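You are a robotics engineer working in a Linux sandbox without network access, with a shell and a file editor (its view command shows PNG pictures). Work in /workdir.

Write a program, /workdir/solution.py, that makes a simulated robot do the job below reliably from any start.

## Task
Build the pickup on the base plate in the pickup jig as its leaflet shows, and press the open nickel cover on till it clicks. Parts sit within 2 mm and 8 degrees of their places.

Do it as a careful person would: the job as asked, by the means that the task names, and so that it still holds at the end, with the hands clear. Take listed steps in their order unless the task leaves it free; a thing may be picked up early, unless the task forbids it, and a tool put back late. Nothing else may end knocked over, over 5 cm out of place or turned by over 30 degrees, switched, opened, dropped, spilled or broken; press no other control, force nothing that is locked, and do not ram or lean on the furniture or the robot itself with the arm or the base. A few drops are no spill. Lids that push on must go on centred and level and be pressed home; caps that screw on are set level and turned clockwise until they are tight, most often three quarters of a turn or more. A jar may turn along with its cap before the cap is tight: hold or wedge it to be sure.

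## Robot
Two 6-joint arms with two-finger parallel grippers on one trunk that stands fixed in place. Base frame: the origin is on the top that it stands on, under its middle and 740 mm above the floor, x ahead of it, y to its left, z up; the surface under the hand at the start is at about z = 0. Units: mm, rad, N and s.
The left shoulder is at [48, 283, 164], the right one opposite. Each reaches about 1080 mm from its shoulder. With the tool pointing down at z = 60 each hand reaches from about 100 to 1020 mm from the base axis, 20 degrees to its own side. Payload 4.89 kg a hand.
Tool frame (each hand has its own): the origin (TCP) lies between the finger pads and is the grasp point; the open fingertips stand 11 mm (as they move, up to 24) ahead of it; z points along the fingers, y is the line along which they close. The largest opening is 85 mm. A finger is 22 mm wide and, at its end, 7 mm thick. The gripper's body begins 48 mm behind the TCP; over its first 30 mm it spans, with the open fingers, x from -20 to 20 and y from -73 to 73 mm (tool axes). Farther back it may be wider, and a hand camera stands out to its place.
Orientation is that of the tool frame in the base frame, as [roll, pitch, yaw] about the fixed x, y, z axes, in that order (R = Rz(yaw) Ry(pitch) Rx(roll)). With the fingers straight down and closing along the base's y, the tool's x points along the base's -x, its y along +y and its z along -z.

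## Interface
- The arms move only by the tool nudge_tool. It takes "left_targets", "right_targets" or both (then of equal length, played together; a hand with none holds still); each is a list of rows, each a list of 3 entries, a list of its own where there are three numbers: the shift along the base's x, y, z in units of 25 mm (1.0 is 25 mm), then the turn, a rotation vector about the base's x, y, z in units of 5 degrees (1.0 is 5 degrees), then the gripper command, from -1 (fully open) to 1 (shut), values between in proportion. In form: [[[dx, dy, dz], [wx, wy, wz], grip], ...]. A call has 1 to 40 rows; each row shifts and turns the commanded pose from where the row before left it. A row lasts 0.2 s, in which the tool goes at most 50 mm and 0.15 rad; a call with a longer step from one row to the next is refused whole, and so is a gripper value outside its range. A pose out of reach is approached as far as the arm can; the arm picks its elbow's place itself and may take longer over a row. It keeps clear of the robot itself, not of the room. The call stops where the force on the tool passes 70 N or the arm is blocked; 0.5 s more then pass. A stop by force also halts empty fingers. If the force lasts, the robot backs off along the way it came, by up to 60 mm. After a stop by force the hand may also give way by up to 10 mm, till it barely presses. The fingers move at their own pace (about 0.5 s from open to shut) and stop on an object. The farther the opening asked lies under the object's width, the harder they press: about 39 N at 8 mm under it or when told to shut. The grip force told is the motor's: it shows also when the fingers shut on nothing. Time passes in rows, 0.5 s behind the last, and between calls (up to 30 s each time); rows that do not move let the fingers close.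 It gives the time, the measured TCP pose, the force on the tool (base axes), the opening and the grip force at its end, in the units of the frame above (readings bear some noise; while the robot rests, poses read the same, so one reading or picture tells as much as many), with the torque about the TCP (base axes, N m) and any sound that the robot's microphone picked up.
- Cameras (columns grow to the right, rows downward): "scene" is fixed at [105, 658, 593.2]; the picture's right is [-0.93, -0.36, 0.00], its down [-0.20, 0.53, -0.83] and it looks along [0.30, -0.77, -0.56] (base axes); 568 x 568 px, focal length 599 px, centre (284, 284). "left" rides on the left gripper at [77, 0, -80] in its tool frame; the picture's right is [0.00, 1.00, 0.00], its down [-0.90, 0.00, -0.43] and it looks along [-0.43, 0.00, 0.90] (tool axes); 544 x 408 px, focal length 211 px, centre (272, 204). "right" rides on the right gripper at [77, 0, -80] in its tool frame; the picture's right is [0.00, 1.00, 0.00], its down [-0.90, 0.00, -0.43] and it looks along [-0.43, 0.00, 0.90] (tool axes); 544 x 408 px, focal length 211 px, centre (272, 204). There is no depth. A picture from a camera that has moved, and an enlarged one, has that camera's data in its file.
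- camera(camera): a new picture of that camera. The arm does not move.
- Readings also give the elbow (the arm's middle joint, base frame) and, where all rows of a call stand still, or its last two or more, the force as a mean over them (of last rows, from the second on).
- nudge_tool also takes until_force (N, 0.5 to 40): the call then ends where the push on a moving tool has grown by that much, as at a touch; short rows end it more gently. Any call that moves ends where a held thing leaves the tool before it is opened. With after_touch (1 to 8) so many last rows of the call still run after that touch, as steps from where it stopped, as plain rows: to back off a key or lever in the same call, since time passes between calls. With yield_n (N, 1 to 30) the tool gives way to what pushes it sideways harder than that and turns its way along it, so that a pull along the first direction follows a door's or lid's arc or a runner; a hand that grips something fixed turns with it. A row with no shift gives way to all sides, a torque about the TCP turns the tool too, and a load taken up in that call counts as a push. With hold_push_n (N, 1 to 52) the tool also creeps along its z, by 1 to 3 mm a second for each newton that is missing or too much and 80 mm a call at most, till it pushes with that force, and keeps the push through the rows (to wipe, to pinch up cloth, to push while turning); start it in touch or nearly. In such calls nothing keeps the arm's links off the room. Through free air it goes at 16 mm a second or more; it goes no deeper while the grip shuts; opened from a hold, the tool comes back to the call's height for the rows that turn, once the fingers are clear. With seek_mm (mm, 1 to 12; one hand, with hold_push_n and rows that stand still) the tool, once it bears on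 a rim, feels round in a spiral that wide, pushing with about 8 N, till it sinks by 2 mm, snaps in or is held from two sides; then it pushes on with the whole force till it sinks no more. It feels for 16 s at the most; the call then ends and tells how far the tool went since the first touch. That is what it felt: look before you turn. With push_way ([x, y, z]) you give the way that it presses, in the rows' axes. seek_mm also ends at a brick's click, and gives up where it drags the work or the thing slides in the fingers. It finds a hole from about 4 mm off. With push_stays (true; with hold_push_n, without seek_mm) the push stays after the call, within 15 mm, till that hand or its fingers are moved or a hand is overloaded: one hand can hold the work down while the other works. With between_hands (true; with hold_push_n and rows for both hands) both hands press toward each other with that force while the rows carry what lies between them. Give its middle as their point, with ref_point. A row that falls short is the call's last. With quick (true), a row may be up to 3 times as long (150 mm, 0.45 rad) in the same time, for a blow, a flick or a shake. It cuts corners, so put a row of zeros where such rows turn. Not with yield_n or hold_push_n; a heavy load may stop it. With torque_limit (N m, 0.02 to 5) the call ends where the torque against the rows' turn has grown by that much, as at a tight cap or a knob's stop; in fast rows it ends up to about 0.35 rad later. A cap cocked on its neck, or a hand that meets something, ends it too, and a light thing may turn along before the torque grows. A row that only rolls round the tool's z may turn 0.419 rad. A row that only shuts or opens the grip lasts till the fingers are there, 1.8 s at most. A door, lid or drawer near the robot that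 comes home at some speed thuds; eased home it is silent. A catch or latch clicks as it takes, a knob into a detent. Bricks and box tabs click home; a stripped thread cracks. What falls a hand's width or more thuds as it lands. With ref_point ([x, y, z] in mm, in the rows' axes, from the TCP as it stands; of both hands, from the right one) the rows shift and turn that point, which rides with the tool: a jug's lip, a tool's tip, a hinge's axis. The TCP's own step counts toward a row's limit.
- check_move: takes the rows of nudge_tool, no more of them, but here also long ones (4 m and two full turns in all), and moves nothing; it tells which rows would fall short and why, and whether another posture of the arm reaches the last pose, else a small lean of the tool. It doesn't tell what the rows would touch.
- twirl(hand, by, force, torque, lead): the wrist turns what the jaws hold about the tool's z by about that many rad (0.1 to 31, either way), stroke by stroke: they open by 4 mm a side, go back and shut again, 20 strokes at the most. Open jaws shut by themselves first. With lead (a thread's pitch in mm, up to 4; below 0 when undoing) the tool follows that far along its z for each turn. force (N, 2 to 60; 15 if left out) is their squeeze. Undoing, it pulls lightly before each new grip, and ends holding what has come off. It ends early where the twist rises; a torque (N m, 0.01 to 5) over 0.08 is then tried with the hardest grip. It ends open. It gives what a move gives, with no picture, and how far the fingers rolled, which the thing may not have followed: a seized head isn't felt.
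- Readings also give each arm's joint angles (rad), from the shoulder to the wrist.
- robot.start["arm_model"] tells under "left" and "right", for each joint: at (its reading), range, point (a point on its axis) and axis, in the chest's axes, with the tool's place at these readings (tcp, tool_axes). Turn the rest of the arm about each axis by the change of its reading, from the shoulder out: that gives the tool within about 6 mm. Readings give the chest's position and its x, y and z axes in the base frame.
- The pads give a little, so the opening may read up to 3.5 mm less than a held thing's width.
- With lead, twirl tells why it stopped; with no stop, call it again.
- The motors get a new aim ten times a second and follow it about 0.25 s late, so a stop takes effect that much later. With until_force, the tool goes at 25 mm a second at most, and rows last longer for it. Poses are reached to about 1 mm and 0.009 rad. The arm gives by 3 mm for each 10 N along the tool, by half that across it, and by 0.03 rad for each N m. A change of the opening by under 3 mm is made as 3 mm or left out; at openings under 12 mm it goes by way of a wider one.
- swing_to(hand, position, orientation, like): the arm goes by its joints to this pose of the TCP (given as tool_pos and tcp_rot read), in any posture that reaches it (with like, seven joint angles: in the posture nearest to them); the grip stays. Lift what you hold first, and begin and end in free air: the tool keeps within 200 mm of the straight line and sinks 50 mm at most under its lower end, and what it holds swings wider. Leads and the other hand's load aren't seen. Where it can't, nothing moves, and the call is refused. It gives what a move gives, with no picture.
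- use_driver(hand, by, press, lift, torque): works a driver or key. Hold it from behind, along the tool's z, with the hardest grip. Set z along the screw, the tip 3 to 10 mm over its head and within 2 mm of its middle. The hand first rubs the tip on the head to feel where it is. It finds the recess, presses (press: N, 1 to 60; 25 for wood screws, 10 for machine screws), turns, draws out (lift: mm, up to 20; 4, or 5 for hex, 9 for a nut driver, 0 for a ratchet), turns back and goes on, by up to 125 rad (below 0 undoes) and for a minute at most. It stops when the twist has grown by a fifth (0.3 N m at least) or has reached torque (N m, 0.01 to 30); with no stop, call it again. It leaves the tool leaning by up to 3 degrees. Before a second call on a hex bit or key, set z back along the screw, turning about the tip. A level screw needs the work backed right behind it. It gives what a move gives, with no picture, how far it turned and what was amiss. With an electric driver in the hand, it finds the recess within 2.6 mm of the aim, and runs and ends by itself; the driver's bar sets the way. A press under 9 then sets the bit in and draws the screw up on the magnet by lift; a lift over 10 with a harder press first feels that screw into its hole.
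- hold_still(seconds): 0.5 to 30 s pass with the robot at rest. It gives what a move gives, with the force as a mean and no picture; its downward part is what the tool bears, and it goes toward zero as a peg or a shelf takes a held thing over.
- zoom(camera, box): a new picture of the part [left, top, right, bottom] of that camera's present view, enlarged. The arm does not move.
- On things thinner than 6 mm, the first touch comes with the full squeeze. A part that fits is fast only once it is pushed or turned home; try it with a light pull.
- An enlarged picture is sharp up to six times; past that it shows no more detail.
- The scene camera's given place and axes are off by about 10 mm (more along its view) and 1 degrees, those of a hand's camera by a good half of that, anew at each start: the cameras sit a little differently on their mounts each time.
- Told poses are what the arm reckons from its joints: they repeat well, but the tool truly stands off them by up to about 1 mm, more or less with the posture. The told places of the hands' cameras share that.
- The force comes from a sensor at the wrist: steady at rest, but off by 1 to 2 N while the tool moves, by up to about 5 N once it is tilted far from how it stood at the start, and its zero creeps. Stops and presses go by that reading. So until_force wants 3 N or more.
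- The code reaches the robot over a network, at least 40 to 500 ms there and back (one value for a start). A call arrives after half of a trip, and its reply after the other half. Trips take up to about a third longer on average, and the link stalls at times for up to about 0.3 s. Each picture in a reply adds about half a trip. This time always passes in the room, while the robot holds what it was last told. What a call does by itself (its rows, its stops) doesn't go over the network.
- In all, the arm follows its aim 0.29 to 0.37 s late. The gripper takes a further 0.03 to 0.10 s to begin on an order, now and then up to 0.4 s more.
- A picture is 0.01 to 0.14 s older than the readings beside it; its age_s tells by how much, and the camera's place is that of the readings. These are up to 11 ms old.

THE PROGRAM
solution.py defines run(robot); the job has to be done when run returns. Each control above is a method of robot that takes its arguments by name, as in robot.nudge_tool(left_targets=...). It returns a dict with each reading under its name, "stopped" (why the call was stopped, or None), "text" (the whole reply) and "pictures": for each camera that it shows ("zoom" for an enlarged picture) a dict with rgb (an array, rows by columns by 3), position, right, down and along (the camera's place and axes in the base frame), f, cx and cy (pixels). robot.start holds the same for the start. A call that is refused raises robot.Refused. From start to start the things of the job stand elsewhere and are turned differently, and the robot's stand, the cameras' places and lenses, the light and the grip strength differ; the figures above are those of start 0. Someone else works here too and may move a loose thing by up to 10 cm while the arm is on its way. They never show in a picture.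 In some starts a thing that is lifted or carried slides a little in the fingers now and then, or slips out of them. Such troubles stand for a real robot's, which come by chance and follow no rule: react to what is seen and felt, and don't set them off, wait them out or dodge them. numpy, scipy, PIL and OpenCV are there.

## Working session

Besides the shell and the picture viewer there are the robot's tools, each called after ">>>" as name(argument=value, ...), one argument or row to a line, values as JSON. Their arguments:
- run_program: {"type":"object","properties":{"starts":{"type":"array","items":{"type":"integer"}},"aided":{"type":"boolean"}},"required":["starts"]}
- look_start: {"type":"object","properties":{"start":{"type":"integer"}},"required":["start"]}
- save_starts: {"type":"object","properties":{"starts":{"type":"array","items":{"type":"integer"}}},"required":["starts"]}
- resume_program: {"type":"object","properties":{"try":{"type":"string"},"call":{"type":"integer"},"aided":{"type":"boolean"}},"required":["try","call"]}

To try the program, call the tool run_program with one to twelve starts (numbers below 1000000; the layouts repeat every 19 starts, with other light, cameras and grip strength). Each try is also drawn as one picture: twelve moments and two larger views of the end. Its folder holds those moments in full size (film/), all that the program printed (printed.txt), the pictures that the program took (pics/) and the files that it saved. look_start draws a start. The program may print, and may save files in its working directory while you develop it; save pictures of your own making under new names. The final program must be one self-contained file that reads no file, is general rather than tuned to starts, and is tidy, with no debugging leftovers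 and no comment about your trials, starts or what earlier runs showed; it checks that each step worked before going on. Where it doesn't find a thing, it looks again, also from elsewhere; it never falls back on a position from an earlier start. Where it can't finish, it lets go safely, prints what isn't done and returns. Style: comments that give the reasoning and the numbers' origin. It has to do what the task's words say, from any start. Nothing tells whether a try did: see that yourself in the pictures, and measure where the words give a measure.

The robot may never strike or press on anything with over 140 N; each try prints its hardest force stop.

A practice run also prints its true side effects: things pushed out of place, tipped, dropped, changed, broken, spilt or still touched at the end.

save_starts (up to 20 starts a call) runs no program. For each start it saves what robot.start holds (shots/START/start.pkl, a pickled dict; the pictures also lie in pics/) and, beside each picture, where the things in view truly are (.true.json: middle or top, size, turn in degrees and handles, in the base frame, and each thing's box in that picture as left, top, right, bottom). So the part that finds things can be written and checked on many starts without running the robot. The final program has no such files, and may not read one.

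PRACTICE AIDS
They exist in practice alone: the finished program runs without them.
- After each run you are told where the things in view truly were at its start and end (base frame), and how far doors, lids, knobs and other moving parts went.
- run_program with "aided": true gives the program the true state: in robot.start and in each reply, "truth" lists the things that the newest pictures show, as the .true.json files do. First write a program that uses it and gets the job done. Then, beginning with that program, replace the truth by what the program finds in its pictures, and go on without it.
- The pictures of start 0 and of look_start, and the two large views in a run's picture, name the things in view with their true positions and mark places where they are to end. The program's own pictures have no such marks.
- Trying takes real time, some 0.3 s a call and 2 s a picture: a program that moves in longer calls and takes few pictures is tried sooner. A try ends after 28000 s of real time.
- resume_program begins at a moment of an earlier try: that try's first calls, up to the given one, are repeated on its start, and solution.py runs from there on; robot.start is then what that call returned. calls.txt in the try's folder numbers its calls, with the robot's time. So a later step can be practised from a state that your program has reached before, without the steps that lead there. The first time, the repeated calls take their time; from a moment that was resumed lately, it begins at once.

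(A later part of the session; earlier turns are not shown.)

>>> run_program(
  starts=[194,195,196,197,198,199,200,201,202,203,204,205],
)

```text
start 194: the program ran to its end; ended at 648 s after 479 calls; force stops 0; side effects: none; picture: runs/072_start194/film.png
truly, at the start (base frame, mm): bar magnet middle [320.0, 250.0, 16.0], turned -90.0 degrees; maple spacer middle [278.0, 250.0, 16.0], turned -90.0 degrees; maple spacer middle [360.0, 249.0, 16.0], turned -86.0 degrees; cream slug coil middle [414.0, -42.0, 6.0], turned -130.0 degrees; black screw coil middle [208.0, -7.0, 6.0], turned 85.0 degrees; pole slug middle [432.0, 11.0, 7.0], turned -99.0 degrees; pole slug middle [394.0, -157.0, 7.0], turned -178.0 degrees; open nickel cover middle [451.0, 147.0, 9.0], turned 107.0 degrees; cracked bridge middle [355.0, -250.0, 8.0], turned -90.0 degrees; pickup leaflet middle [623.0, 120.0, 133.0], turned -91.0 degrees; cover plate middle [320.0, -420.0, 66.0], turned -90.0 degrees; resonator leaflet middle [629.0, -500.0, 133.0], turned -90.0 degrees; brass tuner washer middle [400.0, 440.0, 15.0], turned -90.0 degrees; brass tuner washer middle [400.0, 480.0, 15.0], turned -90.0 degrees; resonator ukulele middle [320.0, -577.0, 39.0], turned -90.0 degrees; ukulele tuner middle [319.0, 418.0, 21.0], turned -90.0 degrees
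truly, at the end (base frame, mm): bar magnet middle [335.0, 101.0, 28.0], turned -90.0 degrees; maple spacer middle [348.0, 101.0, 28.0], turned -90.0 degrees; maple spacer middle [323.0, 102.0, 28.0], turned -89.0 degrees; cream slug coil middle [326.0, 101.0, 35.0], turned -89.0 degrees; black screw coil middle [345.0, 101.0, 35.0], turned 90.0 degrees; pole slug middle [326.0, 96.0, 38.0], turned -162.0 degrees; pole slug middle [325.0, 126.0, 38.0], turned 78.0 degrees; pole slug middle [326.0, 76.0, 38.0], turned -134.0 degrees; pole slug middle [326.0, 116.0, 38.0], turned -107.0 degrees; pole slug middle [326.0, 106.0, 38.0], turned -163.0 degrees; pole slug middle [326.0, 86.0, 38.0], turned 137.0 degrees; open nickel cover middle [335.0, 101.0, 35.0], turned 91.0 degrees; pickup base plate middle [341.0, 88.0, 24.0], turned -90.0 degrees; pickup leaflet middle [623.0, 120.0, 133.0], turned -91.0 degrees; ukulele tuner middle [319.0, 418.0, 21.0], turned -90.0 degrees; tuner nut middle [250.0, 418.0, 3.0], turned -90.0 degrees
 calls 479 t 647.8 retries 0

start 195: the program ran to its end; ended at 965 s after 721 calls; force stops 0; side effects: none; picture: runs/072_start195/film.png
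truly, at the start (base frame, mm): bar magnet middle [315.0, 45.0, 16.0], turned -91.0 degrees; maple spacer middle [278.0, 50.0, 16.0], turned -90.0 degrees; maple spacer middle [354.0, 52.0, 16.0], turned -89.0 degrees; cream slug coil middle [191.0, -1.0, 6.0], turned -165.0 degrees; black screw coil middle [175.0, -70.0, 6.0], turned -73.0 degrees; pole slug middle [423.0, -10.0, 7.0], turned -131.0 degrees; pole slug middle [494.0, -139.0, 7.0], turned 163.0 degrees; open nickel cover middle [434.0, -197.0, 9.0], turned 46.0 degrees; pickup leaflet middle [623.0, 19.0, 133.0], turned -91.0 degrees; brass tuner washer middle [400.0, 240.0, 15.0], turned -90.0 degrees; brass tuner washer middle [400.0, 280.0, 15.0], turned -90.0 degrees; brass tuner washer middle [400.0, 320.0, 15.0], turned -90.0 degrees; white bone nut middle [465.0, 375.0, 5.0], turned -90.0 degrees; brass tuner washer middle [400.0, 360.0, 15.0], turned -90.0 degrees; ukulele tuner middle [319.0, 218.0, 21.0], turned -90.0 degrees; tuner leaflet middle [629.0, 510.0, 133.0], turned -90.0 degrees
truly, at the end (base frame, mm): bar magnet middle [335.0, -101.0, 28.0], turned 90.0 degrees; maple spacer middle [323.0, -101.0, 28.0], turned 91.0 degrees; maple spacer middle [348.0, -101.0, 28.0], turned 92.0 degrees; cream slug coil middle [326.0, -102.0, 35.0], turned -89.0 degrees; black screw coil middle [344.0, -101.0, 35.0], turned -90.0 degrees; pole slug middle [326.0, -117.0, 38.0], turned -141.0 degrees; pole slug middle [326.0, -107.0, 38.0], turned -133.0 degrees; pole slug middle [326.0, -77.0, 38.0], turned -66.0 degrees; pole slug middle [326.0, -86.0, 38.0], turned -167.0 degrees; pole slug middle [327.0, -127.0, 38.0], turned 59.0 degrees; pole slug middle [326.0, -97.0, 38.0],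 turned 164.0 degrees; open nickel cover middle [335.0, -101.0, 35.0], turned 91.0 degrees; pickup base plate middle [341.0, -114.0, 24.0], turned -90.0 degrees; pickup leaflet middle [623.0, 19.0, 133.0], turned -91.0 degrees; ukulele tuner middle [319.0, 218.0, 21.0], turned -90.0 degrees; tuner nut middle [250.0, 218.0, 3.0], turned -90.0 degrees
 calls 721 t 965.1 retries 1

start 196: the program ran to its end; ended at 803 s after 554 calls; force stops 0; side effects: none; picture: runs/072_start196/film.png
truly, at the start (base frame, mm): bar magnet middle [324.0, 153.0, 16.0], turned -90.0 degrees; maple spacer middle [284.0, 150.0, 16.0], turned -91.0 degrees; maple spacer middle [362.0, 150.0, 16.0], turned -90.0 degrees; cream slug coil middle [227.0, 54.0, 6.0], turned -55.0 degrees; black screw coil middle [450.0, -4.0, 6.0], turned 78.0 degrees; pole slug middle [475.0, 75.0, 7.0], turned 6.0 degrees; pole slug middle [498.0, -109.0, 7.0], turned -84.0 degrees; open nickel cover middle [416.0, -229.0, 9.0], turned 80.0 degrees; pickup leaflet middle [629.0, 0.0, 133.0], turned -90.0 degrees; cracked bridge middle [355.0, -350.0, 8.0], turned -90.0 degrees; resonator leaflet middle [629.0, -600.0, 133.0], turned -90.0 degrees; brass thumb screw middle [320.0, -447.0, 62.0], turned -90.0 degrees; white bone nut middle [465.0, 475.0, 5.0], turned -90.0 degrees; tuner leaflet middle [628.0, 610.0, 133.0], turned -90.0 degrees; cover plate middle [320.0, -520.0, 66.0], turned -90.0 degrees
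truly, at the end (base frame, mm): bar magnet middle [335.0, -1.0, 28.0], turned 90.0 degrees; maple spacer middle [348.0, -1.0, 28.0], turned -90.0 degrees; maple spacer middle [322.0, -1.0, 28.0], turned -89.0 degrees; cream slug coil middle [326.0, 0.0, 35.0], turned 90.0 degrees; black screw coil middle [344.0, -1.0, 35.0], turned 90.0 degrees; pole slug middle [326.0, 4.0, 38.0], turned 7.0 degrees; pole slug middle [326.0, -15.0, 38.0], turned -165.0 degrees; pole slug middle [326.0, 15.0, 38.0], turned 73.0 degrees; pole slug middle [326.0, -6.0, 38.0], turned -30.0 degrees; pole slug middle [326.0, -26.0, 38.0], turned -82.0 degrees; pole slug middle [326.0, 24.0, 38.0], turned 48.0 degrees; open nickel cover middle [335.0, -1.0, 35.0], turned 91.0 degrees; pickup base plate middle [341.0, -14.0, 24.0], turned -90.0 degrees; pickup leaflet middle [629.0, 0.0, 133.0], turned -90.0 degrees; ukulele tuner middle [319.0, 318.0, 21.0], turned -90.0 degrees; tuner nut middle [250.0, 318.0, 3.0], turned -90.0 degrees
 calls 554 t 802.8 retries 2

start 197: the program ran to its end; ended at 736 s after 491 calls; force stops 0; side effects: none; picture: runs/072_start197/film.png
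truly, at the start (base frame, mm): bar magnet middle [273.0, 99.0, 16.0], turned -81.0 degrees; maple spacer middle [228.0, 100.0, 16.0], turned -90.0 degrees; maple spacer middle [312.0, 100.0, 16.0], turned -90.0 degrees; cream slug coil middle [127.0, -129.0, 6.0], turned 11.0 degrees; black screw coil middle [399.0, -35.0, 6.0], turned -109.0 degrees; pole slug middle [384.0, -102.0, 7.0], turned -155.0 degrees; pole slug middle [378.0, -126.0, 7.0], turned 173.0 degrees; pole slug middle [419.0, 25.0, 7.0], turned 6.0 degrees; pole slug middle [440.0, -128.0, 7.0], turned -3.0 degrees; pole slug middle [415.0, -195.0, 7.0], turned -147.0 degrees; open nickel cover middle [160.0, 27.0, 9.0], turned 12.0 degrees; pickup leaflet middle [579.0, -50.0, 133.0], turned -90.0 degrees; brass tuner washer middle [350.0, 290.0, 15.0], turned -90.0 degrees; resonator leaflet middle [579.0, -650.0, 133.0], turned -90.0 degrees; brass tuner washer middle [350.0, 330.0, 15.0], turned -90.0 degrees; cracked bridge middle [305.0, -400.0, 8.0], turned -90.0 degrees
truly, at the end (base frame, mm): bar magnet middle [285.0, -50.0, 28.0], turned -90.0 degrees; maple spacer middle [297.0, -50.0, 28.0], turned -90.0 degrees; maple spacer middle [272.0, -50.0, 28.0], turned -90.0 degrees; cream slug coil middle [275.0, -50.0, 35.0], turned 90.0 degrees; black screw coil middle [294.0, -50.0, 35.0], turned -90.0 degrees; pole slug middle [276.0, -55.0, 38.0], turned -160.0 degrees; pole slug middle [275.0, -35.0, 38.0], turned -166.0 degrees; pole slug middle [276.0, -75.0, 38.0], turned 149.0 degrees; pole slug middle [275.0, -25.0, 38.0], turned 7.0 degrees; pole slug middle [275.0, -45.0, 38.0], turned -4.0 degrees; pole slug middle [276.0, -65.0, 38.0], turned -146.0 degrees; open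 nickel cover middle [284.0, -50.0, 35.0], turned 90.0 degrees; pickup base plate middle [290.0, -63.0, 24.0], turned -90.0 degrees; pickup leaflet middle [579.0, -50.0, 133.0], turned -90.0 degrees; ukulele tuner middle [269.0, 268.0, 21.0], turned -90.0 degrees; tuner nut middle [200.0, 268.0, 3.0], turned -90.0 degrees
 calls 491 t 735.9 retries 0

start 198: the program ran to its end; ended at 1288 s after 813 calls; force stops 0; side effects: none; picture: runs/072_start198/film.png
truly, at the start (base frame, mm): bar magnet middle [307.0, 52.0, 16.0], turned -90.0 degrees; maple spacer middle [278.0, 50.0, 16.0], turned -90.0 degrees; maple spacer middle [362.0, 50.0, 16.0], turned -90.0 degrees; cream slug coil middle [460.0, -30.0, 6.0], turned 147.0 degrees; black screw coil middle [473.0, -241.0, 6.0], turned -133.0 degrees; pole slug middle [373.0, 2.0, 6.0], turned -61.0 degrees; pole slug middle [256.0, -135.0, 7.0], turned 93.0 degrees; pole slug middle [309.0, -21.0, 2.0], turned 177.0 degrees; pole slug middle [244.0, -169.0, 7.0], turned 51.0 degrees; pole slug middle [402.0, 13.0, 7.0], turned 135.0 degrees; pole slug middle [389.0, -200.0, 7.0], turned 69.0 degrees; open nickel cover middle [446.0, -113.0, 9.0], turned 67.0 degrees; pickup leaflet middle [629.0, -100.0, 133.0], turned -90.0 degrees; brass tuner washer middle [400.0, 240.0, 15.0], turned -90.0 degrees; brass tuner washer middle [400.0, 280.0, 15.0], turned -90.0 degrees; brass tuner washer middle [400.0, 320.0, 15.0], turned -90.0 degrees
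truly, at the end (base frame, mm): bar magnet middle [336.0, -101.0, 28.0], turned -90.0 degrees; maple spacer middle [348.0, -100.0, 28.0], turned -88.0 degrees; maple spacer middle [323.0, -101.0, 28.0], turned -90.0 degrees; cream slug coil middle [327.0, -101.0, 35.0], turned 90.0 degrees; black screw coil middle [345.0, -102.0, 35.0], turned -90.0 degrees; pole slug middle [327.0, -86.0, 38.0], turned 74.0 degrees; pole slug middle [327.0, -117.0, 38.0], turned 100.0 degrees; pole slug middle [327.0, -77.0, 38.0], turned 18.0 degrees; pole slug middle [327.0, -97.0, 38.0], turned 50.0 degrees; pole slug middle [327.0, -126.0, 38.0], turned 120.0 degrees; pole slug middle [327.0, -107.0, 38.0], turned 71.0 degrees; open nickel cover middle [335.0, -101.0, 35.0], turned 91.0 degrees; pickup base plate middle [341.0, -114.0, 24.0], turned -90.0 degrees; pickup leaflet middle [629.0, -100.0, 133.0], turned -90.0 degrees; ukulele tuner middle [319.0, 218.0, 21.0], turned -90.0 degrees; tuner nut middle [250.0, 218.0, 3.0], turned -90.0 degrees
 calls 813 t 1287.7 retries 6

start 199: the program ran to its end; ended at 658 s after 524 calls; force stops 0; side effects: none; picture: runs/072_start199/film.png
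truly, at the start (base frame, mm): bar magnet middle [270.0, 200.0, 16.0], turned -90.0 degrees; maple spacer middle [228.0, 200.0, 16.0], turned -90.0 degrees; maple spacer middle [312.0, 200.0, 16.0], turned -90.0 degrees; cream slug coil middle [97.0, 78.0, 6.0], turned 132.0 degrees; black screw coil middle [392.0, 205.0, 6.0], turned 176.0 degrees; pole slug middle [370.0, 104.0, 7.0], turned 176.0 degrees; pole slug middle [449.0, 222.0, 7.0], turned -137.0 degrees; open nickel cover middle [293.0, 310.0, 9.0], turned -8.0 degrees; pickup leaflet middle [579.0, 50.0, 133.0], turned -90.0 degrees; tuner leaflet middle [579.0, 660.0, 133.0], turned -90.0 degrees; white bone nut middle [415.0, 525.0, 5.0], turned -90.0 degrees; pickup base plate middle [291.0, 37.0, 24.0], turned -90.0 degrees; ukulele tuner middle [269.0, 418.0, 21.0], turned -90.0 degrees; ukulele tuner middle [269.0, 468.0, 21.0], turned -90.0 degrees; ukulele tuner middle [269.0, 368.0, 21.0], turned -90.0 degrees
truly, at the end (base frame, mm): bar magnet middle [286.0, 50.0, 28.0], turned -89.0 degrees; maple spacer middle [298.0, 49.0, 28.0], turned -89.0 degrees; maple spacer middle [272.0, 50.0, 28.0], turned -90.0 degrees; cream slug coil middle [276.0, 49.0, 35.0], turned 90.0 degrees; black screw coil middle [294.0, 49.0, 35.0], turned 90.0 degrees; pole slug middle [276.0, 64.0, 38.0], turned -135.0 degrees; pole slug middle [275.0, 44.0, 38.0], turned 175.0 degrees; pole slug middle [275.0, 34.0, 38.0], turned -115.0 degrees; pole slug middle [276.0, 74.0, 38.0], turned -136.0 degrees; pole slug middle [276.0, 54.0, 38.0], turned 162.0 degrees; pole slug middle [275.0, 24.0, 38.0], turned -159.0 degrees; open nickel cover middle [285.0, 50.0, 35.0], turned -90.0 degrees; pickup base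 plate middle [291.0, 37.0, 24.0], turned -90.0 degrees; pickup leaflet middle [579.0, 50.0, 133.0], turned -90.0 degrees; ukulele tuner middle [269.0, 368.0, 21.0], turned -90.0 degrees; tuner nut middle [200.0, 368.0, 3.0], turned -90.0 degrees
 calls 524 t 657.7 retries 0

start 200: the program ran to its end; ended at 802 s after 530 calls; force stops 0; side effects: none; picture: runs/072_start200/film.png
truly, at the start (base frame, mm): bar magnet middle [307.0, 144.0, 16.0], turned -84.0 degrees; maple spacer middle [278.0, 150.0, 16.0], turned -90.0 degrees; maple spacer middle [362.0, 150.0, 16.0], turned -90.0 degrees; cream slug coil middle [251.0, 2.0, 6.0], turned 109.0 degrees; black screw coil middle [460.0, 198.0, 6.0], turned 129.0 degrees; pole slug middle [431.0, 96.0, 7.0], turned 16.0 degrees; open nickel cover middle [170.0, -212.0, 9.0], turned -35.0 degrees; pickup leaflet middle [613.0, -21.0, 133.0], turned -90.0 degrees; pickup base plate middle [341.0, -13.0, 24.0], turned -90.0 degrees; cracked bridge middle [355.0, -350.0, 8.0], turned -90.0 degrees; brass tuner washer middle [400.0, 340.0, 15.0], turned -90.0 degrees; brass tuner washer middle [400.0, 380.0, 15.0], turned -90.0 degrees; brass thumb screw middle [320.0, -447.0, 62.0], turned -90.0 degrees; brass tuner washer middle [400.0, 420.0, 15.0], turned -90.0 degrees; ukulele tuner middle [319.0, 318.0, 21.0], turned -90.0 degrees; ukulele tuner middle [319.0, 368.0, 21.0], turned -90.0 degrees
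truly, at the end (base frame, mm): bar magnet middle [336.0, -1.0, 28.0], turned -89.0 degrees; maple spacer middle [323.0, -1.0, 28.0], turned 90.0 degrees; maple spacer middle [348.0, -1.0, 28.0], turned -90.0 degrees; cream slug coil middle [326.0, -1.0, 35.0], turned 90.0 degrees; black screw coil middle [345.0, 0.0, 35.0], turned 90.0 degrees; pole slug middle [326.0, 14.0, 38.0], turned -154.0 degrees; pole slug middle [326.0, 24.0, 38.0], turned 103.0 degrees; pole slug middle [326.0, -16.0, 38.0], turned -137.0 degrees; pole slug middle [326.0, -6.0, 38.0], turned 124.0 degrees; pole slug middle [326.0, -26.0, 38.0], turned 91.0 degrees; pole slug middle [326.0, 4.0, 38.0], turned 16.0 degrees; open nickel cover middle [336.0, -1.0, 35.0], turned -89.0 degrees; pickup base plate middle [341.0, -13.0, 24.0], turned -90.0 degrees; pickup leaflet middle [613.0, -21.0, 133.0], turned -90.0 degrees; ukulele tuner middle [319.0, 318.0, 21.0], turned -90.0 degrees; tuner nut middle [250.0, 318.0, 3.0], turned -90.0 degrees
 calls 530 t 802.0 retries 0

start 201: the program ran to its end; ended at 843 s after 536 calls; force stops 0; side effects: none; picture: runs/072_start201/film.png
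truly, at the start (base frame, mm): bar magnet middle [313.0, 156.0, 16.0], turned -87.0 degrees; maple spacer middle [278.0, 150.0, 16.0], turned -90.0 degrees; maple spacer middle [362.0, 150.0, 16.0], turned -90.0 degrees; cream slug coil middle [503.0, 2.0, 6.0], turned 92.0 degrees; black screw coil middle [214.0, -184.0, 6.0], turned -157.0 degrees; pole slug middle [445.0, -75.0, 7.0], turned -87.0 degrees; open nickel cover middle [234.0, 20.0, 9.0], turned 80.0 degrees; pickup leaflet middle [629.0, 0.0, 133.0], turned -90.0 degrees; resonator leaflet middle [629.0, -600.0, 133.0], turned -90.0 degrees; brass tuner washer middle [400.0, 340.0, 15.0], turned -90.0 degrees; brass tuner washer middle [400.0, 380.0, 15.0], turned -90.0 degrees; brass tuner washer middle [400.0, 420.0, 15.0], turned -90.0 degrees; white bone nut middle [465.0, 475.0, 5.0], turned -90.0 degrees; cracked bridge middle [355.0, -350.0, 8.0], turned -90.0 degrees; brass tuner washer middle [400.0, 460.0, 15.0], turned -90.0 degrees; ukulele tuner middle [319.0, 318.0, 21.0], turned -90.0 degrees
truly, at the end (base frame, mm): bar magnet middle [335.0, 1.0, 28.0], turned -90.0 degrees; maple spacer middle [322.0, 0.0, 28.0], turned 91.0 degrees; maple spacer middle [348.0, 0.0, 28.0], turned -90.0 degrees; cream slug coil middle [326.0, 0.0, 35.0], turned 90.0 degrees; black screw coil middle [344.0, 0.0, 35.0], turned -90.0 degrees; pole slug middle [325.0, -5.0, 38.0], turned 73.0 degrees; pole slug middle [326.0, -25.0, 38.0], turned 79.0 degrees; pole slug middle [325.0, -15.0, 38.0], turned -72.0 degrees; pole slug middle [325.0, 24.0, 38.0], turned -19.0 degrees; pole slug middle [326.0, 15.0, 38.0], turned 127.0 degrees; pole slug middle [326.0, 5.0, 38.0], turned -38.0 degrees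; open nickel cover middle [334.0, 0.0, 35.0], turned 90.0 degrees; pickup base plate middle [340.0, -13.0, 24.0], turned -90.0 degrees; pickup leaflet middle [629.0, 0.0, 133.0], turned -90.0 degrees; ukulele tuner middle [319.0, 318.0, 21.0], turned -90.0 degrees; tuner nut middle [250.0, 318.0, 3.0], turned -90.0 degrees
 calls 536 t 842.7 retries 0

start 202: the program ran to its end; ended at 1367 s after 958 calls; force stops 0; side effects: none; picture: runs/072_start202/film.png
truly, at the start (base frame, mm): bar magnet middle [312.0, 141.0, 16.0], turned -90.0 degrees; maple spacer middle [278.0, 150.0, 16.0], turned -90.0 degrees; maple spacer middle [341.0, 150.0, 16.0], turned -88.0 degrees; cream slug coil middle [230.0, 173.0, 6.0], turned 78.0 degrees; black screw coil middle [184.0, 65.0, 6.0], turned 148.0 degrees; open nickel cover middle [447.0, 182.0, 9.0], turned 115.0 degrees; pickup leaflet middle [629.0, 0.0, 133.0], turned -90.0 degrees; brass tuner washer middle [400.0, 340.0, 15.0], turned -90.0 degrees; brass tuner washer middle [400.0, 380.0, 15.0], turned -90.0 degrees; cracked bridge middle [355.0, -350.0, 8.0], turned -90.0 degrees; brass thumb screw middle [320.0, -447.0, 62.0], turned -90.0 degrees; ukulele tuner middle [319.0, 318.0, 21.0], turned -90.0 degrees; brass tuner washer middle [400.0, 420.0, 15.0], turned -90.0 degrees; pickup base plate middle [341.0, -13.0, 24.0], turned -90.0 degrees; ukulele tuner middle [319.0, 368.0, 21.0], turned -90.0 degrees; brass tuner washer middle [400.0, 460.0, 15.0], turned -90.0 degrees
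truly, at the end (base frame, mm): bar magnet middle [337.0, -1.0, 28.0], turned 90.0 degrees; maple spacer middle [323.0, 0.0, 28.0], turned -90.0 degrees; maple spacer middle [348.0, 0.0, 28.0], turned -89.0 degrees; cream slug coil middle [326.0, 0.0, 35.0], turned 90.0 degrees; black screw coil middle [345.0, 0.0, 35.0], turned 90.0 degrees; pole slug middle [327.0, 5.0, 38.0], turned -27.0 degrees; pole slug middle [326.0, 15.0, 38.0], turned -14.0 degrees; pole slug middle [326.0, -15.0, 38.0], turned 63.0 degrees; pole slug middle [326.0, -25.0, 38.0], turned -16.0 degrees; pole slug middle [326.0, 25.0, 38.0], turned 96.0 degrees; pole slug middle [326.0, -5.0, 38.0], turned -141.0 degrees; open nickel cover middle [336.0, 0.0, 35.0], turned -90.0 degrees; pickup base plate middle [341.0, -13.0, 24.0], turned -90.0 degrees; pickup leaflet middle [629.0, 0.0, 133.0], turned -90.0 degrees; ukulele tuner middle [319.0, 318.0, 21.0], turned -90.0 degrees; tuner nut middle [250.0, 318.0, 3.0], turned -90.0 degrees
 calls 958 t 1366.8 retries 5

start 203: the program ran to its end; ended at 784 s after 508 calls; force stops 0; side effects: none; picture: runs/072_start203/film.png
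truly, at the start (base frame, mm): bar magnet middle [310.0, 42.0, 16.0], turned -94.0 degrees; maple spacer middle [278.0, 50.0, 16.0], turned -90.0 degrees; maple spacer middle [362.0, 50.0, 16.0], turned -90.0 degrees; cream slug coil middle [440.0, -26.0, 6.0], turned -123.0 degrees; black screw coil middle [199.0, -197.0, 6.0], turned 85.0 degrees; pole slug middle [423.0, -199.0, 7.0], turned -180.0 degrees; pole slug middle [429.0, 97.0, 7.0], turned -114.0 degrees; pole slug middle [401.0, -106.0, 7.0], turned 96.0 degrees; pole slug middle [238.0, -179.0, 7.0], turned 41.0 degrees; pole slug middle [493.0, 53.0, 7.0], turned -53.0 degrees; pole slug middle [394.0, -30.0, 7.0], turned 11.0 degrees; open nickel cover middle [436.0, -266.0, 9.0], turned 98.0 degrees; pickup leaflet middle [629.0, -100.0, 133.0], turned -90.0 degrees; brass tuner washer middle [400.0, 240.0, 15.0], turned -90.0 degrees; brass tuner washer middle [400.0, 280.0, 15.0], turned -90.0 degrees; brass tuner washer middle [400.0, 320.0, 15.0], turned -90.0 degrees
truly, at the end (base frame, mm): bar magnet middle [335.0, -101.0, 28.0], turned 90.0 degrees; maple spacer middle [348.0, -101.0, 28.0], turned -90.0 degrees; maple spacer middle [323.0, -100.0, 28.0], turned -90.0 degrees; cream slug coil middle [326.0, -101.0, 35.0], turned -90.0 degrees; black screw coil middle [344.0, -100.0, 35.0], turned 90.0 degrees; pole slug middle [325.0, -116.0, 38.0], turned 179.0 degrees; pole slug middle [326.0, -86.0, 38.0], turned -113.0 degrees; pole slug middle [325.0, -127.0, 38.0], turned 98.0 degrees; pole slug middle [326.0, -77.0, 38.0], turned 49.0 degrees; pole slug middle [326.0, -107.0, 38.0], turned -49.0 degrees; pole slug middle [325.0, -97.0, 38.0], turned 13.0 degrees; open nickel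 cover middle [334.0, -101.0, 35.0], turned 90.0 degrees; pickup base plate middle [340.0, -114.0, 24.0], turned -90.0 degrees; pickup leaflet middle [629.0, -100.0, 133.0], turned -90.0 degrees; ukulele tuner middle [319.0, 218.0, 21.0], turned -90.0 degrees; tuner nut middle [250.0, 218.0, 3.0], turned -90.0 degrees
 calls 508 t 783.5 retries 0

start 204: the program ran to its end; ended at 866 s after 579 calls; force stops 0; side effects: none; picture: runs/072_start204/film.png
truly, at the start (base frame, mm): bar magnet middle [313.0, 152.0, 16.0], turned -79.0 degrees; maple spacer middle [278.0, 150.0, 16.0], turned -90.0 degrees; maple spacer middle [362.0, 150.0, 16.0], turned -90.0 degrees; cream slug coil middle [251.0, -110.0, 6.0], turned 62.0 degrees; black screw coil middle [185.0, 97.0, 6.0], turned -173.0 degrees; pole slug middle [435.0, 58.0, 7.0], turned 112.0 degrees; open nickel cover middle [473.0, -242.0, 9.0], turned -76.0 degrees; pickup leaflet middle [613.0, 88.0, 133.0], turned -85.0 degrees; resonator leaflet middle [629.0, -600.0, 133.0], turned -90.0 degrees; brass thumb screw middle [320.0, -447.0, 62.0], turned -90.0 degrees; pickup base plate middle [341.0, -13.0, 24.0], turned -90.0 degrees; cover plate middle [320.0, -520.0, 66.0], turned -90.0 degrees; cracked bridge middle [355.0, -350.0, 8.0], turned -90.0 degrees; resonator ukulele middle [320.0, -677.0, 39.0], turned -90.0 degrees
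truly, at the end (base frame, mm): bar magnet middle [336.0, 0.0, 28.0], turned -89.0 degrees; maple spacer middle [323.0, -1.0, 28.0], turned 90.0 degrees; maple spacer middle [348.0, -1.0, 28.0], turned -90.0 degrees; cream slug coil middle [326.0, -1.0, 35.0], turned 90.0 degrees; black screw coil middle [345.0, -1.0, 35.0], turned -90.0 degrees; pole slug middle [326.0, -26.0, 38.0], turned 135.0 degrees; pole slug middle [326.0, 14.0, 38.0], turned -99.0 degrees; pole slug middle [326.0, -15.0, 38.0], turned 75.0 degrees; pole slug middle [326.0, -6.0, 38.0], turned 111.0 degrees; pole slug middle [326.0, 4.0, 38.0], turned -144.0 degrees; pole slug middle [325.0, 24.0, 38.0], turned 19.0 degrees; open nickel cover middle [335.0, 0.0, 35.0], turned -90.0 degrees; pickup base plate middle [341.0, -13.0, 24.0], turned -90.0 degrees; pickup leaflet middle [613.0, 88.0, 133.0], turned -85.0 degrees; ukulele tuner middle [319.0, 318.0, 21.0], turned -90.0 degrees; tuner nut middle [250.0, 318.0, 3.0], turned -90.0 degrees
 calls 579 t 865.6 retries 1

start 205: the program ran to its end; ended at 924 s after 643 calls; force stops 0; side effects: none; picture: runs/072_start205/film.png
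truly, at the start (base frame, mm): bar magnet middle [322.0, 155.0, 16.0], turned -90.0 degrees; maple spacer middle [278.0, 150.0, 16.0], turned -90.0 degrees; maple spacer middle [362.0, 150.0, 16.0], turned -90.0 degrees; cream slug coil middle [405.0, 27.0, 6.0], turned -83.0 degrees; black screw coil middle [328.0, -263.0, 6.0], turned 146.0 degrees; open nickel cover middle [449.0, -63.0, 9.0], turned 41.0 degrees; pickup leaflet middle [624.0, -86.0, 133.0], turned -91.0 degrees; brass tuner washer middle [400.0, 340.0, 15.0], turned -90.0 degrees; brass tuner washer middle [400.0, 380.0, 15.0], turned -90.0 degrees; brass tuner washer middle [400.0, 420.0, 15.0], turned -90.0 degrees; ukulele tuner middle [319.0, 318.0, 21.0], turned -90.0 degrees; brass tuner washer middle [400.0, 460.0, 15.0], turned -90.0 degrees; ukulele tuner middle [319.0, 368.0, 21.0], turned -90.0 degrees; white bone nut middle [465.0, 475.0, 5.0], turned -90.0 degrees; ukulele tuner middle [319.0, 418.0, 21.0], turned -90.0 degrees; resonator leaflet middle [629.0, -600.0, 133.0], turned -90.0 degrees
truly, at the end (base frame, mm): bar magnet middle [337.0, -1.0, 28.0], turned 90.0 degrees; maple spacer middle [348.0, -2.0, 28.0], turned -90.0 degrees; maple spacer middle [324.0, -1.0, 28.0], turned -91.0 degrees; cream slug coil middle [327.0, -1.0, 35.0], turned -90.0 degrees; black screw coil middle [345.0, -1.0, 35.0], turned 90.0 degrees; pole slug middle [327.0, -6.0, 38.0], turned 90.0 degrees; pole slug middle [326.0, -16.0, 38.0], turned -81.0 degrees; pole slug middle [327.0, 14.0, 38.0], turned -104.0 degrees; pole slug middle [326.0, -26.0, 38.0], turned 26.0 degrees; pole slug middle [326.0, 4.0, 38.0], turned -167.0 degrees; pole slug middle [326.0, 23.0, 38.0], turned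 -11.0 degrees; open nickel cover middle [335.0, -1.0, 35.0], turned 91.0 degrees; pickup base plate middle [341.0, -14.0, 24.0], turned -90.0 degrees; pickup leaflet middle [624.0, -86.0, 133.0], turned -91.0 degrees; ukulele tuner middle [319.0, 318.0, 21.0], turned -90.0 degrees; tuner nut middle [250.0, 318.0, 3.0], turned -90.0 degrees
 calls 643 t 923.8 retries 3
```

```bash
cd /workdir; python dev/sm.py 072 900 | sed 's/[0-9]* seatedF;/s;/g'; grep -h "insert .*cover" -B1 runs/072_*/log.txt | grep lower | cut -c1-120
```

```text
072_start194:  || : 479 END t=647  ;
072_start195:  || spacer(-12.6,0): s; || slug(-25): 299 X put 'part slipped out of fingers'); s; 362 turn tumbled slug P(288.7 -141.6 2.0 y1.9 t0.0; s; 445 turn tumbled slug P(165.1 -99.4 2.0 y12.2 t0.0; s; || : 721 END t=965  ;
072_start196:  || creamcoil(-9,0): 204 X grasp 'cream coil is no longer there'); 204 X take 'cream coil is no longer there'); s; || : 554 END t=802  ;
072_start197:  || : 491 END t=735  ;
072_start198:  || slug(15): 382 turn tumbled slug P(373.1 1.8 6.2 y-2.5 t44.5; 413 X set_down 'part slipped out of fingers'); s; 428 turn tumbled slug P(371.7 6.1 8.2 y7.6 t1.3; s; 479 turn tumbled slug P(187.5 8.0 2.4 y5.3 t0.0; s; 517 X grasp 'part slipped out of fingers'); s; || slug(25): 588 turn tumbled slug P(309.9 -21.3 2.4 y-3.0 t0.0; 621 X set_down 'part slipped out of fingers'); s; 632 turn tumbled slug P(254.8 -7.8 2.4 y-78.4 t0.0; s; 715 turn tumbled slug P(187.3 -1.0 2.4 y3.2 t0.0; s; || : 813 END t=1287  ;
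072_start199:  || magnet: s; || : 524 END t=657  ;
072_start200:  || : 530 END t=802  ;
072_start201:  || spacer(-12.6,0): 110 check_holdF; 110 park; s; || : 536 END t=842  ;
072_start202:  || magnet: s; s; s; || spacer(-12.6,0): 200 X put 'part slipped out of fingers'); s; 211 turn tipped spacer P(312.5 96.5 8.3 y86.6 t0.0; s; 317 X grasp 'fingers did not close on spacer'); s; 329 turn tipped spacer P(446.4 -39.7 8.3 y83.9 t0.0; s; || cover: 766 insertF; 776 insertF; 786 insertF; 796 insertF; 797 park; 801 X set_down 'part slipped out of fingers'); s; 812 turn overturned cover P(174.7 -27.7 17.4 y4.9 t0.0; s; 863 turn overturned cover P(447.4 6.2 17.4 y85.6 t0.0; s; 890 turn tipped cover P(446.0 -5.8 41.6 y85.5 t0.0; s; || : 958 END t=1366  ;
072_start203:  || magnet: 78 check_holdF; 78 park; s; || : 508 END t=783  ;
072_start204:  || spacer(-12.6,0): s; || slug(-25): 288 X put 'part slipped out of fingers'); s; || : 579 END t=865  ;
072_start205:  || magnet: 81 X put 'part slipped out of fingers'); s; 104 park; s; || creamcoil(-9,0): 266 X grasp 'cream coil is no longer there'); 266 X take 'cream coil is no longer there'); s; 301 insertF; 311 insertF; 321 insertF; 331 insertF; 332 park; s; || : 643 END t=923  ;
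 464    lower [[337.71 100.55 52.20] 5 0.70] -> -0.90 at [337.80 101.20 51.30] F [1.00 -2.00 0.60] w 72.8 q 29.9 
 706    lower [[334.52 -100.06 51.68] 5 0.70] -> -0.28 at [334.60 -100.20 51.40] F [-0.90 0.50 -0.40] w 72.8 q 27.9 
 539    lower [[333.93 -0.75 52.57] 5 0.70] -> -0.57 at [334.20 -0.80 52.00] F [0.50 0.50 -0.10] w 72.9 q 26.8 
 476    lower [[287.48 -50.13 52.05] 5 0.70] -> 0.05 at [287.70 -50.50 52.10] F [0.00 -0.60 0.20] w 72.8 q 30.6 
 798    lower [[337.28 -101.12 52.38] 5 0.70] -> -0.18 at [337.40 -101.20 52.20] F [-0.40 0.10 0.90] w 73.0 q 25.2 
 509    lower [[286.80 48.65 51.12] 5 0.70] -> -0.52 at [287.40 48.60 50.60] F [0.20 -0.70 0.30] w 72.8 q 29.5 
 515    lower [[335.92 -0.35 52.08] 5 0.70] -> -0.38 at [336.10 -0.30 51.70] F [0.10 0.80 0.10] w 72.9 q 26.5 
 521    lower [[335.46 -0.61 52.61] 5 0.70] -> 0.09 at [335.30 -0.60 52.70] F [-0.10 0.00 -0.30] w 72.9 q 29.9 
 766    lower [[335.66 1.17 51.57] 5 0.70] -> 9.23 at [336.10 0.60 60.80] F [1.40 0.30 2.20] w 72.8 q 30.4 STOP
 776    lower [[335.96 0.57 51.80] 5 0.70] -> 9.60 at [336.70 0.30 61.40] F [0.80 0.20 3.20] w 72.8 q 30.6 STOP
 786    lower [[336.47 0.92 51.61] 5 0.70] -> 9.29 at [336.70 0.80 60.90] F [1.40 -0.10 2.40] w 72.8 q 30.5 STOP
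 796    lower [[334.70 -0.06 51.66] 5 0.70] -> 9.54 at [334.90 -0.40 61.20] F [1.20 -0.40 2.60] w 72.8 q 29.9 STOP
 943    lower [[335.36 0.18 52.53] 5 0.70] -> 0.07 at [335.60 0.10 52.60] F [2.70 -0.80 1.80] w 72.8 q 32.4 
 493    lower [[335.80 -101.04 52.44] 5 0.70] -> -0.34 at [336.10 -100.70 52.10] F [-0.20 -0.80 0.00] w 72.8 q 33.6 
 564    lower [[337.78 -1.11 51.18] 5 0.70] -> -0.78 at [338.00 -1.60 50.40] F [0.30 -0.10 -0.50] w 72.8 q 26.4 
 628    lower [[337.05 -1.26 52.00] 5 0.70] -> -0.10 at [337.00 -1.40 51.90] F [1.20 -0.10 0.40] w 72.8 q 26.2 
```

```bash
cd /workdir; ls; ls dev; wc -l dev/core.py dev/vis.py dev/job.py
```

```text
dev
pics
runs
shots
solution.py
start0
tools_ls.py
cal0.py
cal1.py
cal2.py
collect.py
core.py
core1.py
e_cov.py
e_press.py
e_side.py
e_sp.py
e_t6.py
e_t7.py
e_t8.py
e_truth.py
e_truth2.py
e_truth3.py
e_truth4.py
e_truth5.py
final_candidate_1.py
final_candidate_2.py
job.py
job1.py
lg.sh
lib0.py
log.py
m0.npy
m2_0.npy
m2_1.npy
mech.py
mk.sh
mont.py
mounts.pkl
nl.py
nol.py
off.py
old
plot.py
pv.py
reconf.py
refing.py
rehold.py
res.py
res2.py
sm.py
sp.py
st.py
st10.py
st2.py
st3.py
st4.py
st5.py
st6.py
st7.py
st8.py
st9.py
t_ov.py
t_ov2.py
tr.py
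vis.py
vis0.py
vis1.py
  219 dev/core.py
  269 dev/vis.py
  806 dev/job.py
 1294 total
```

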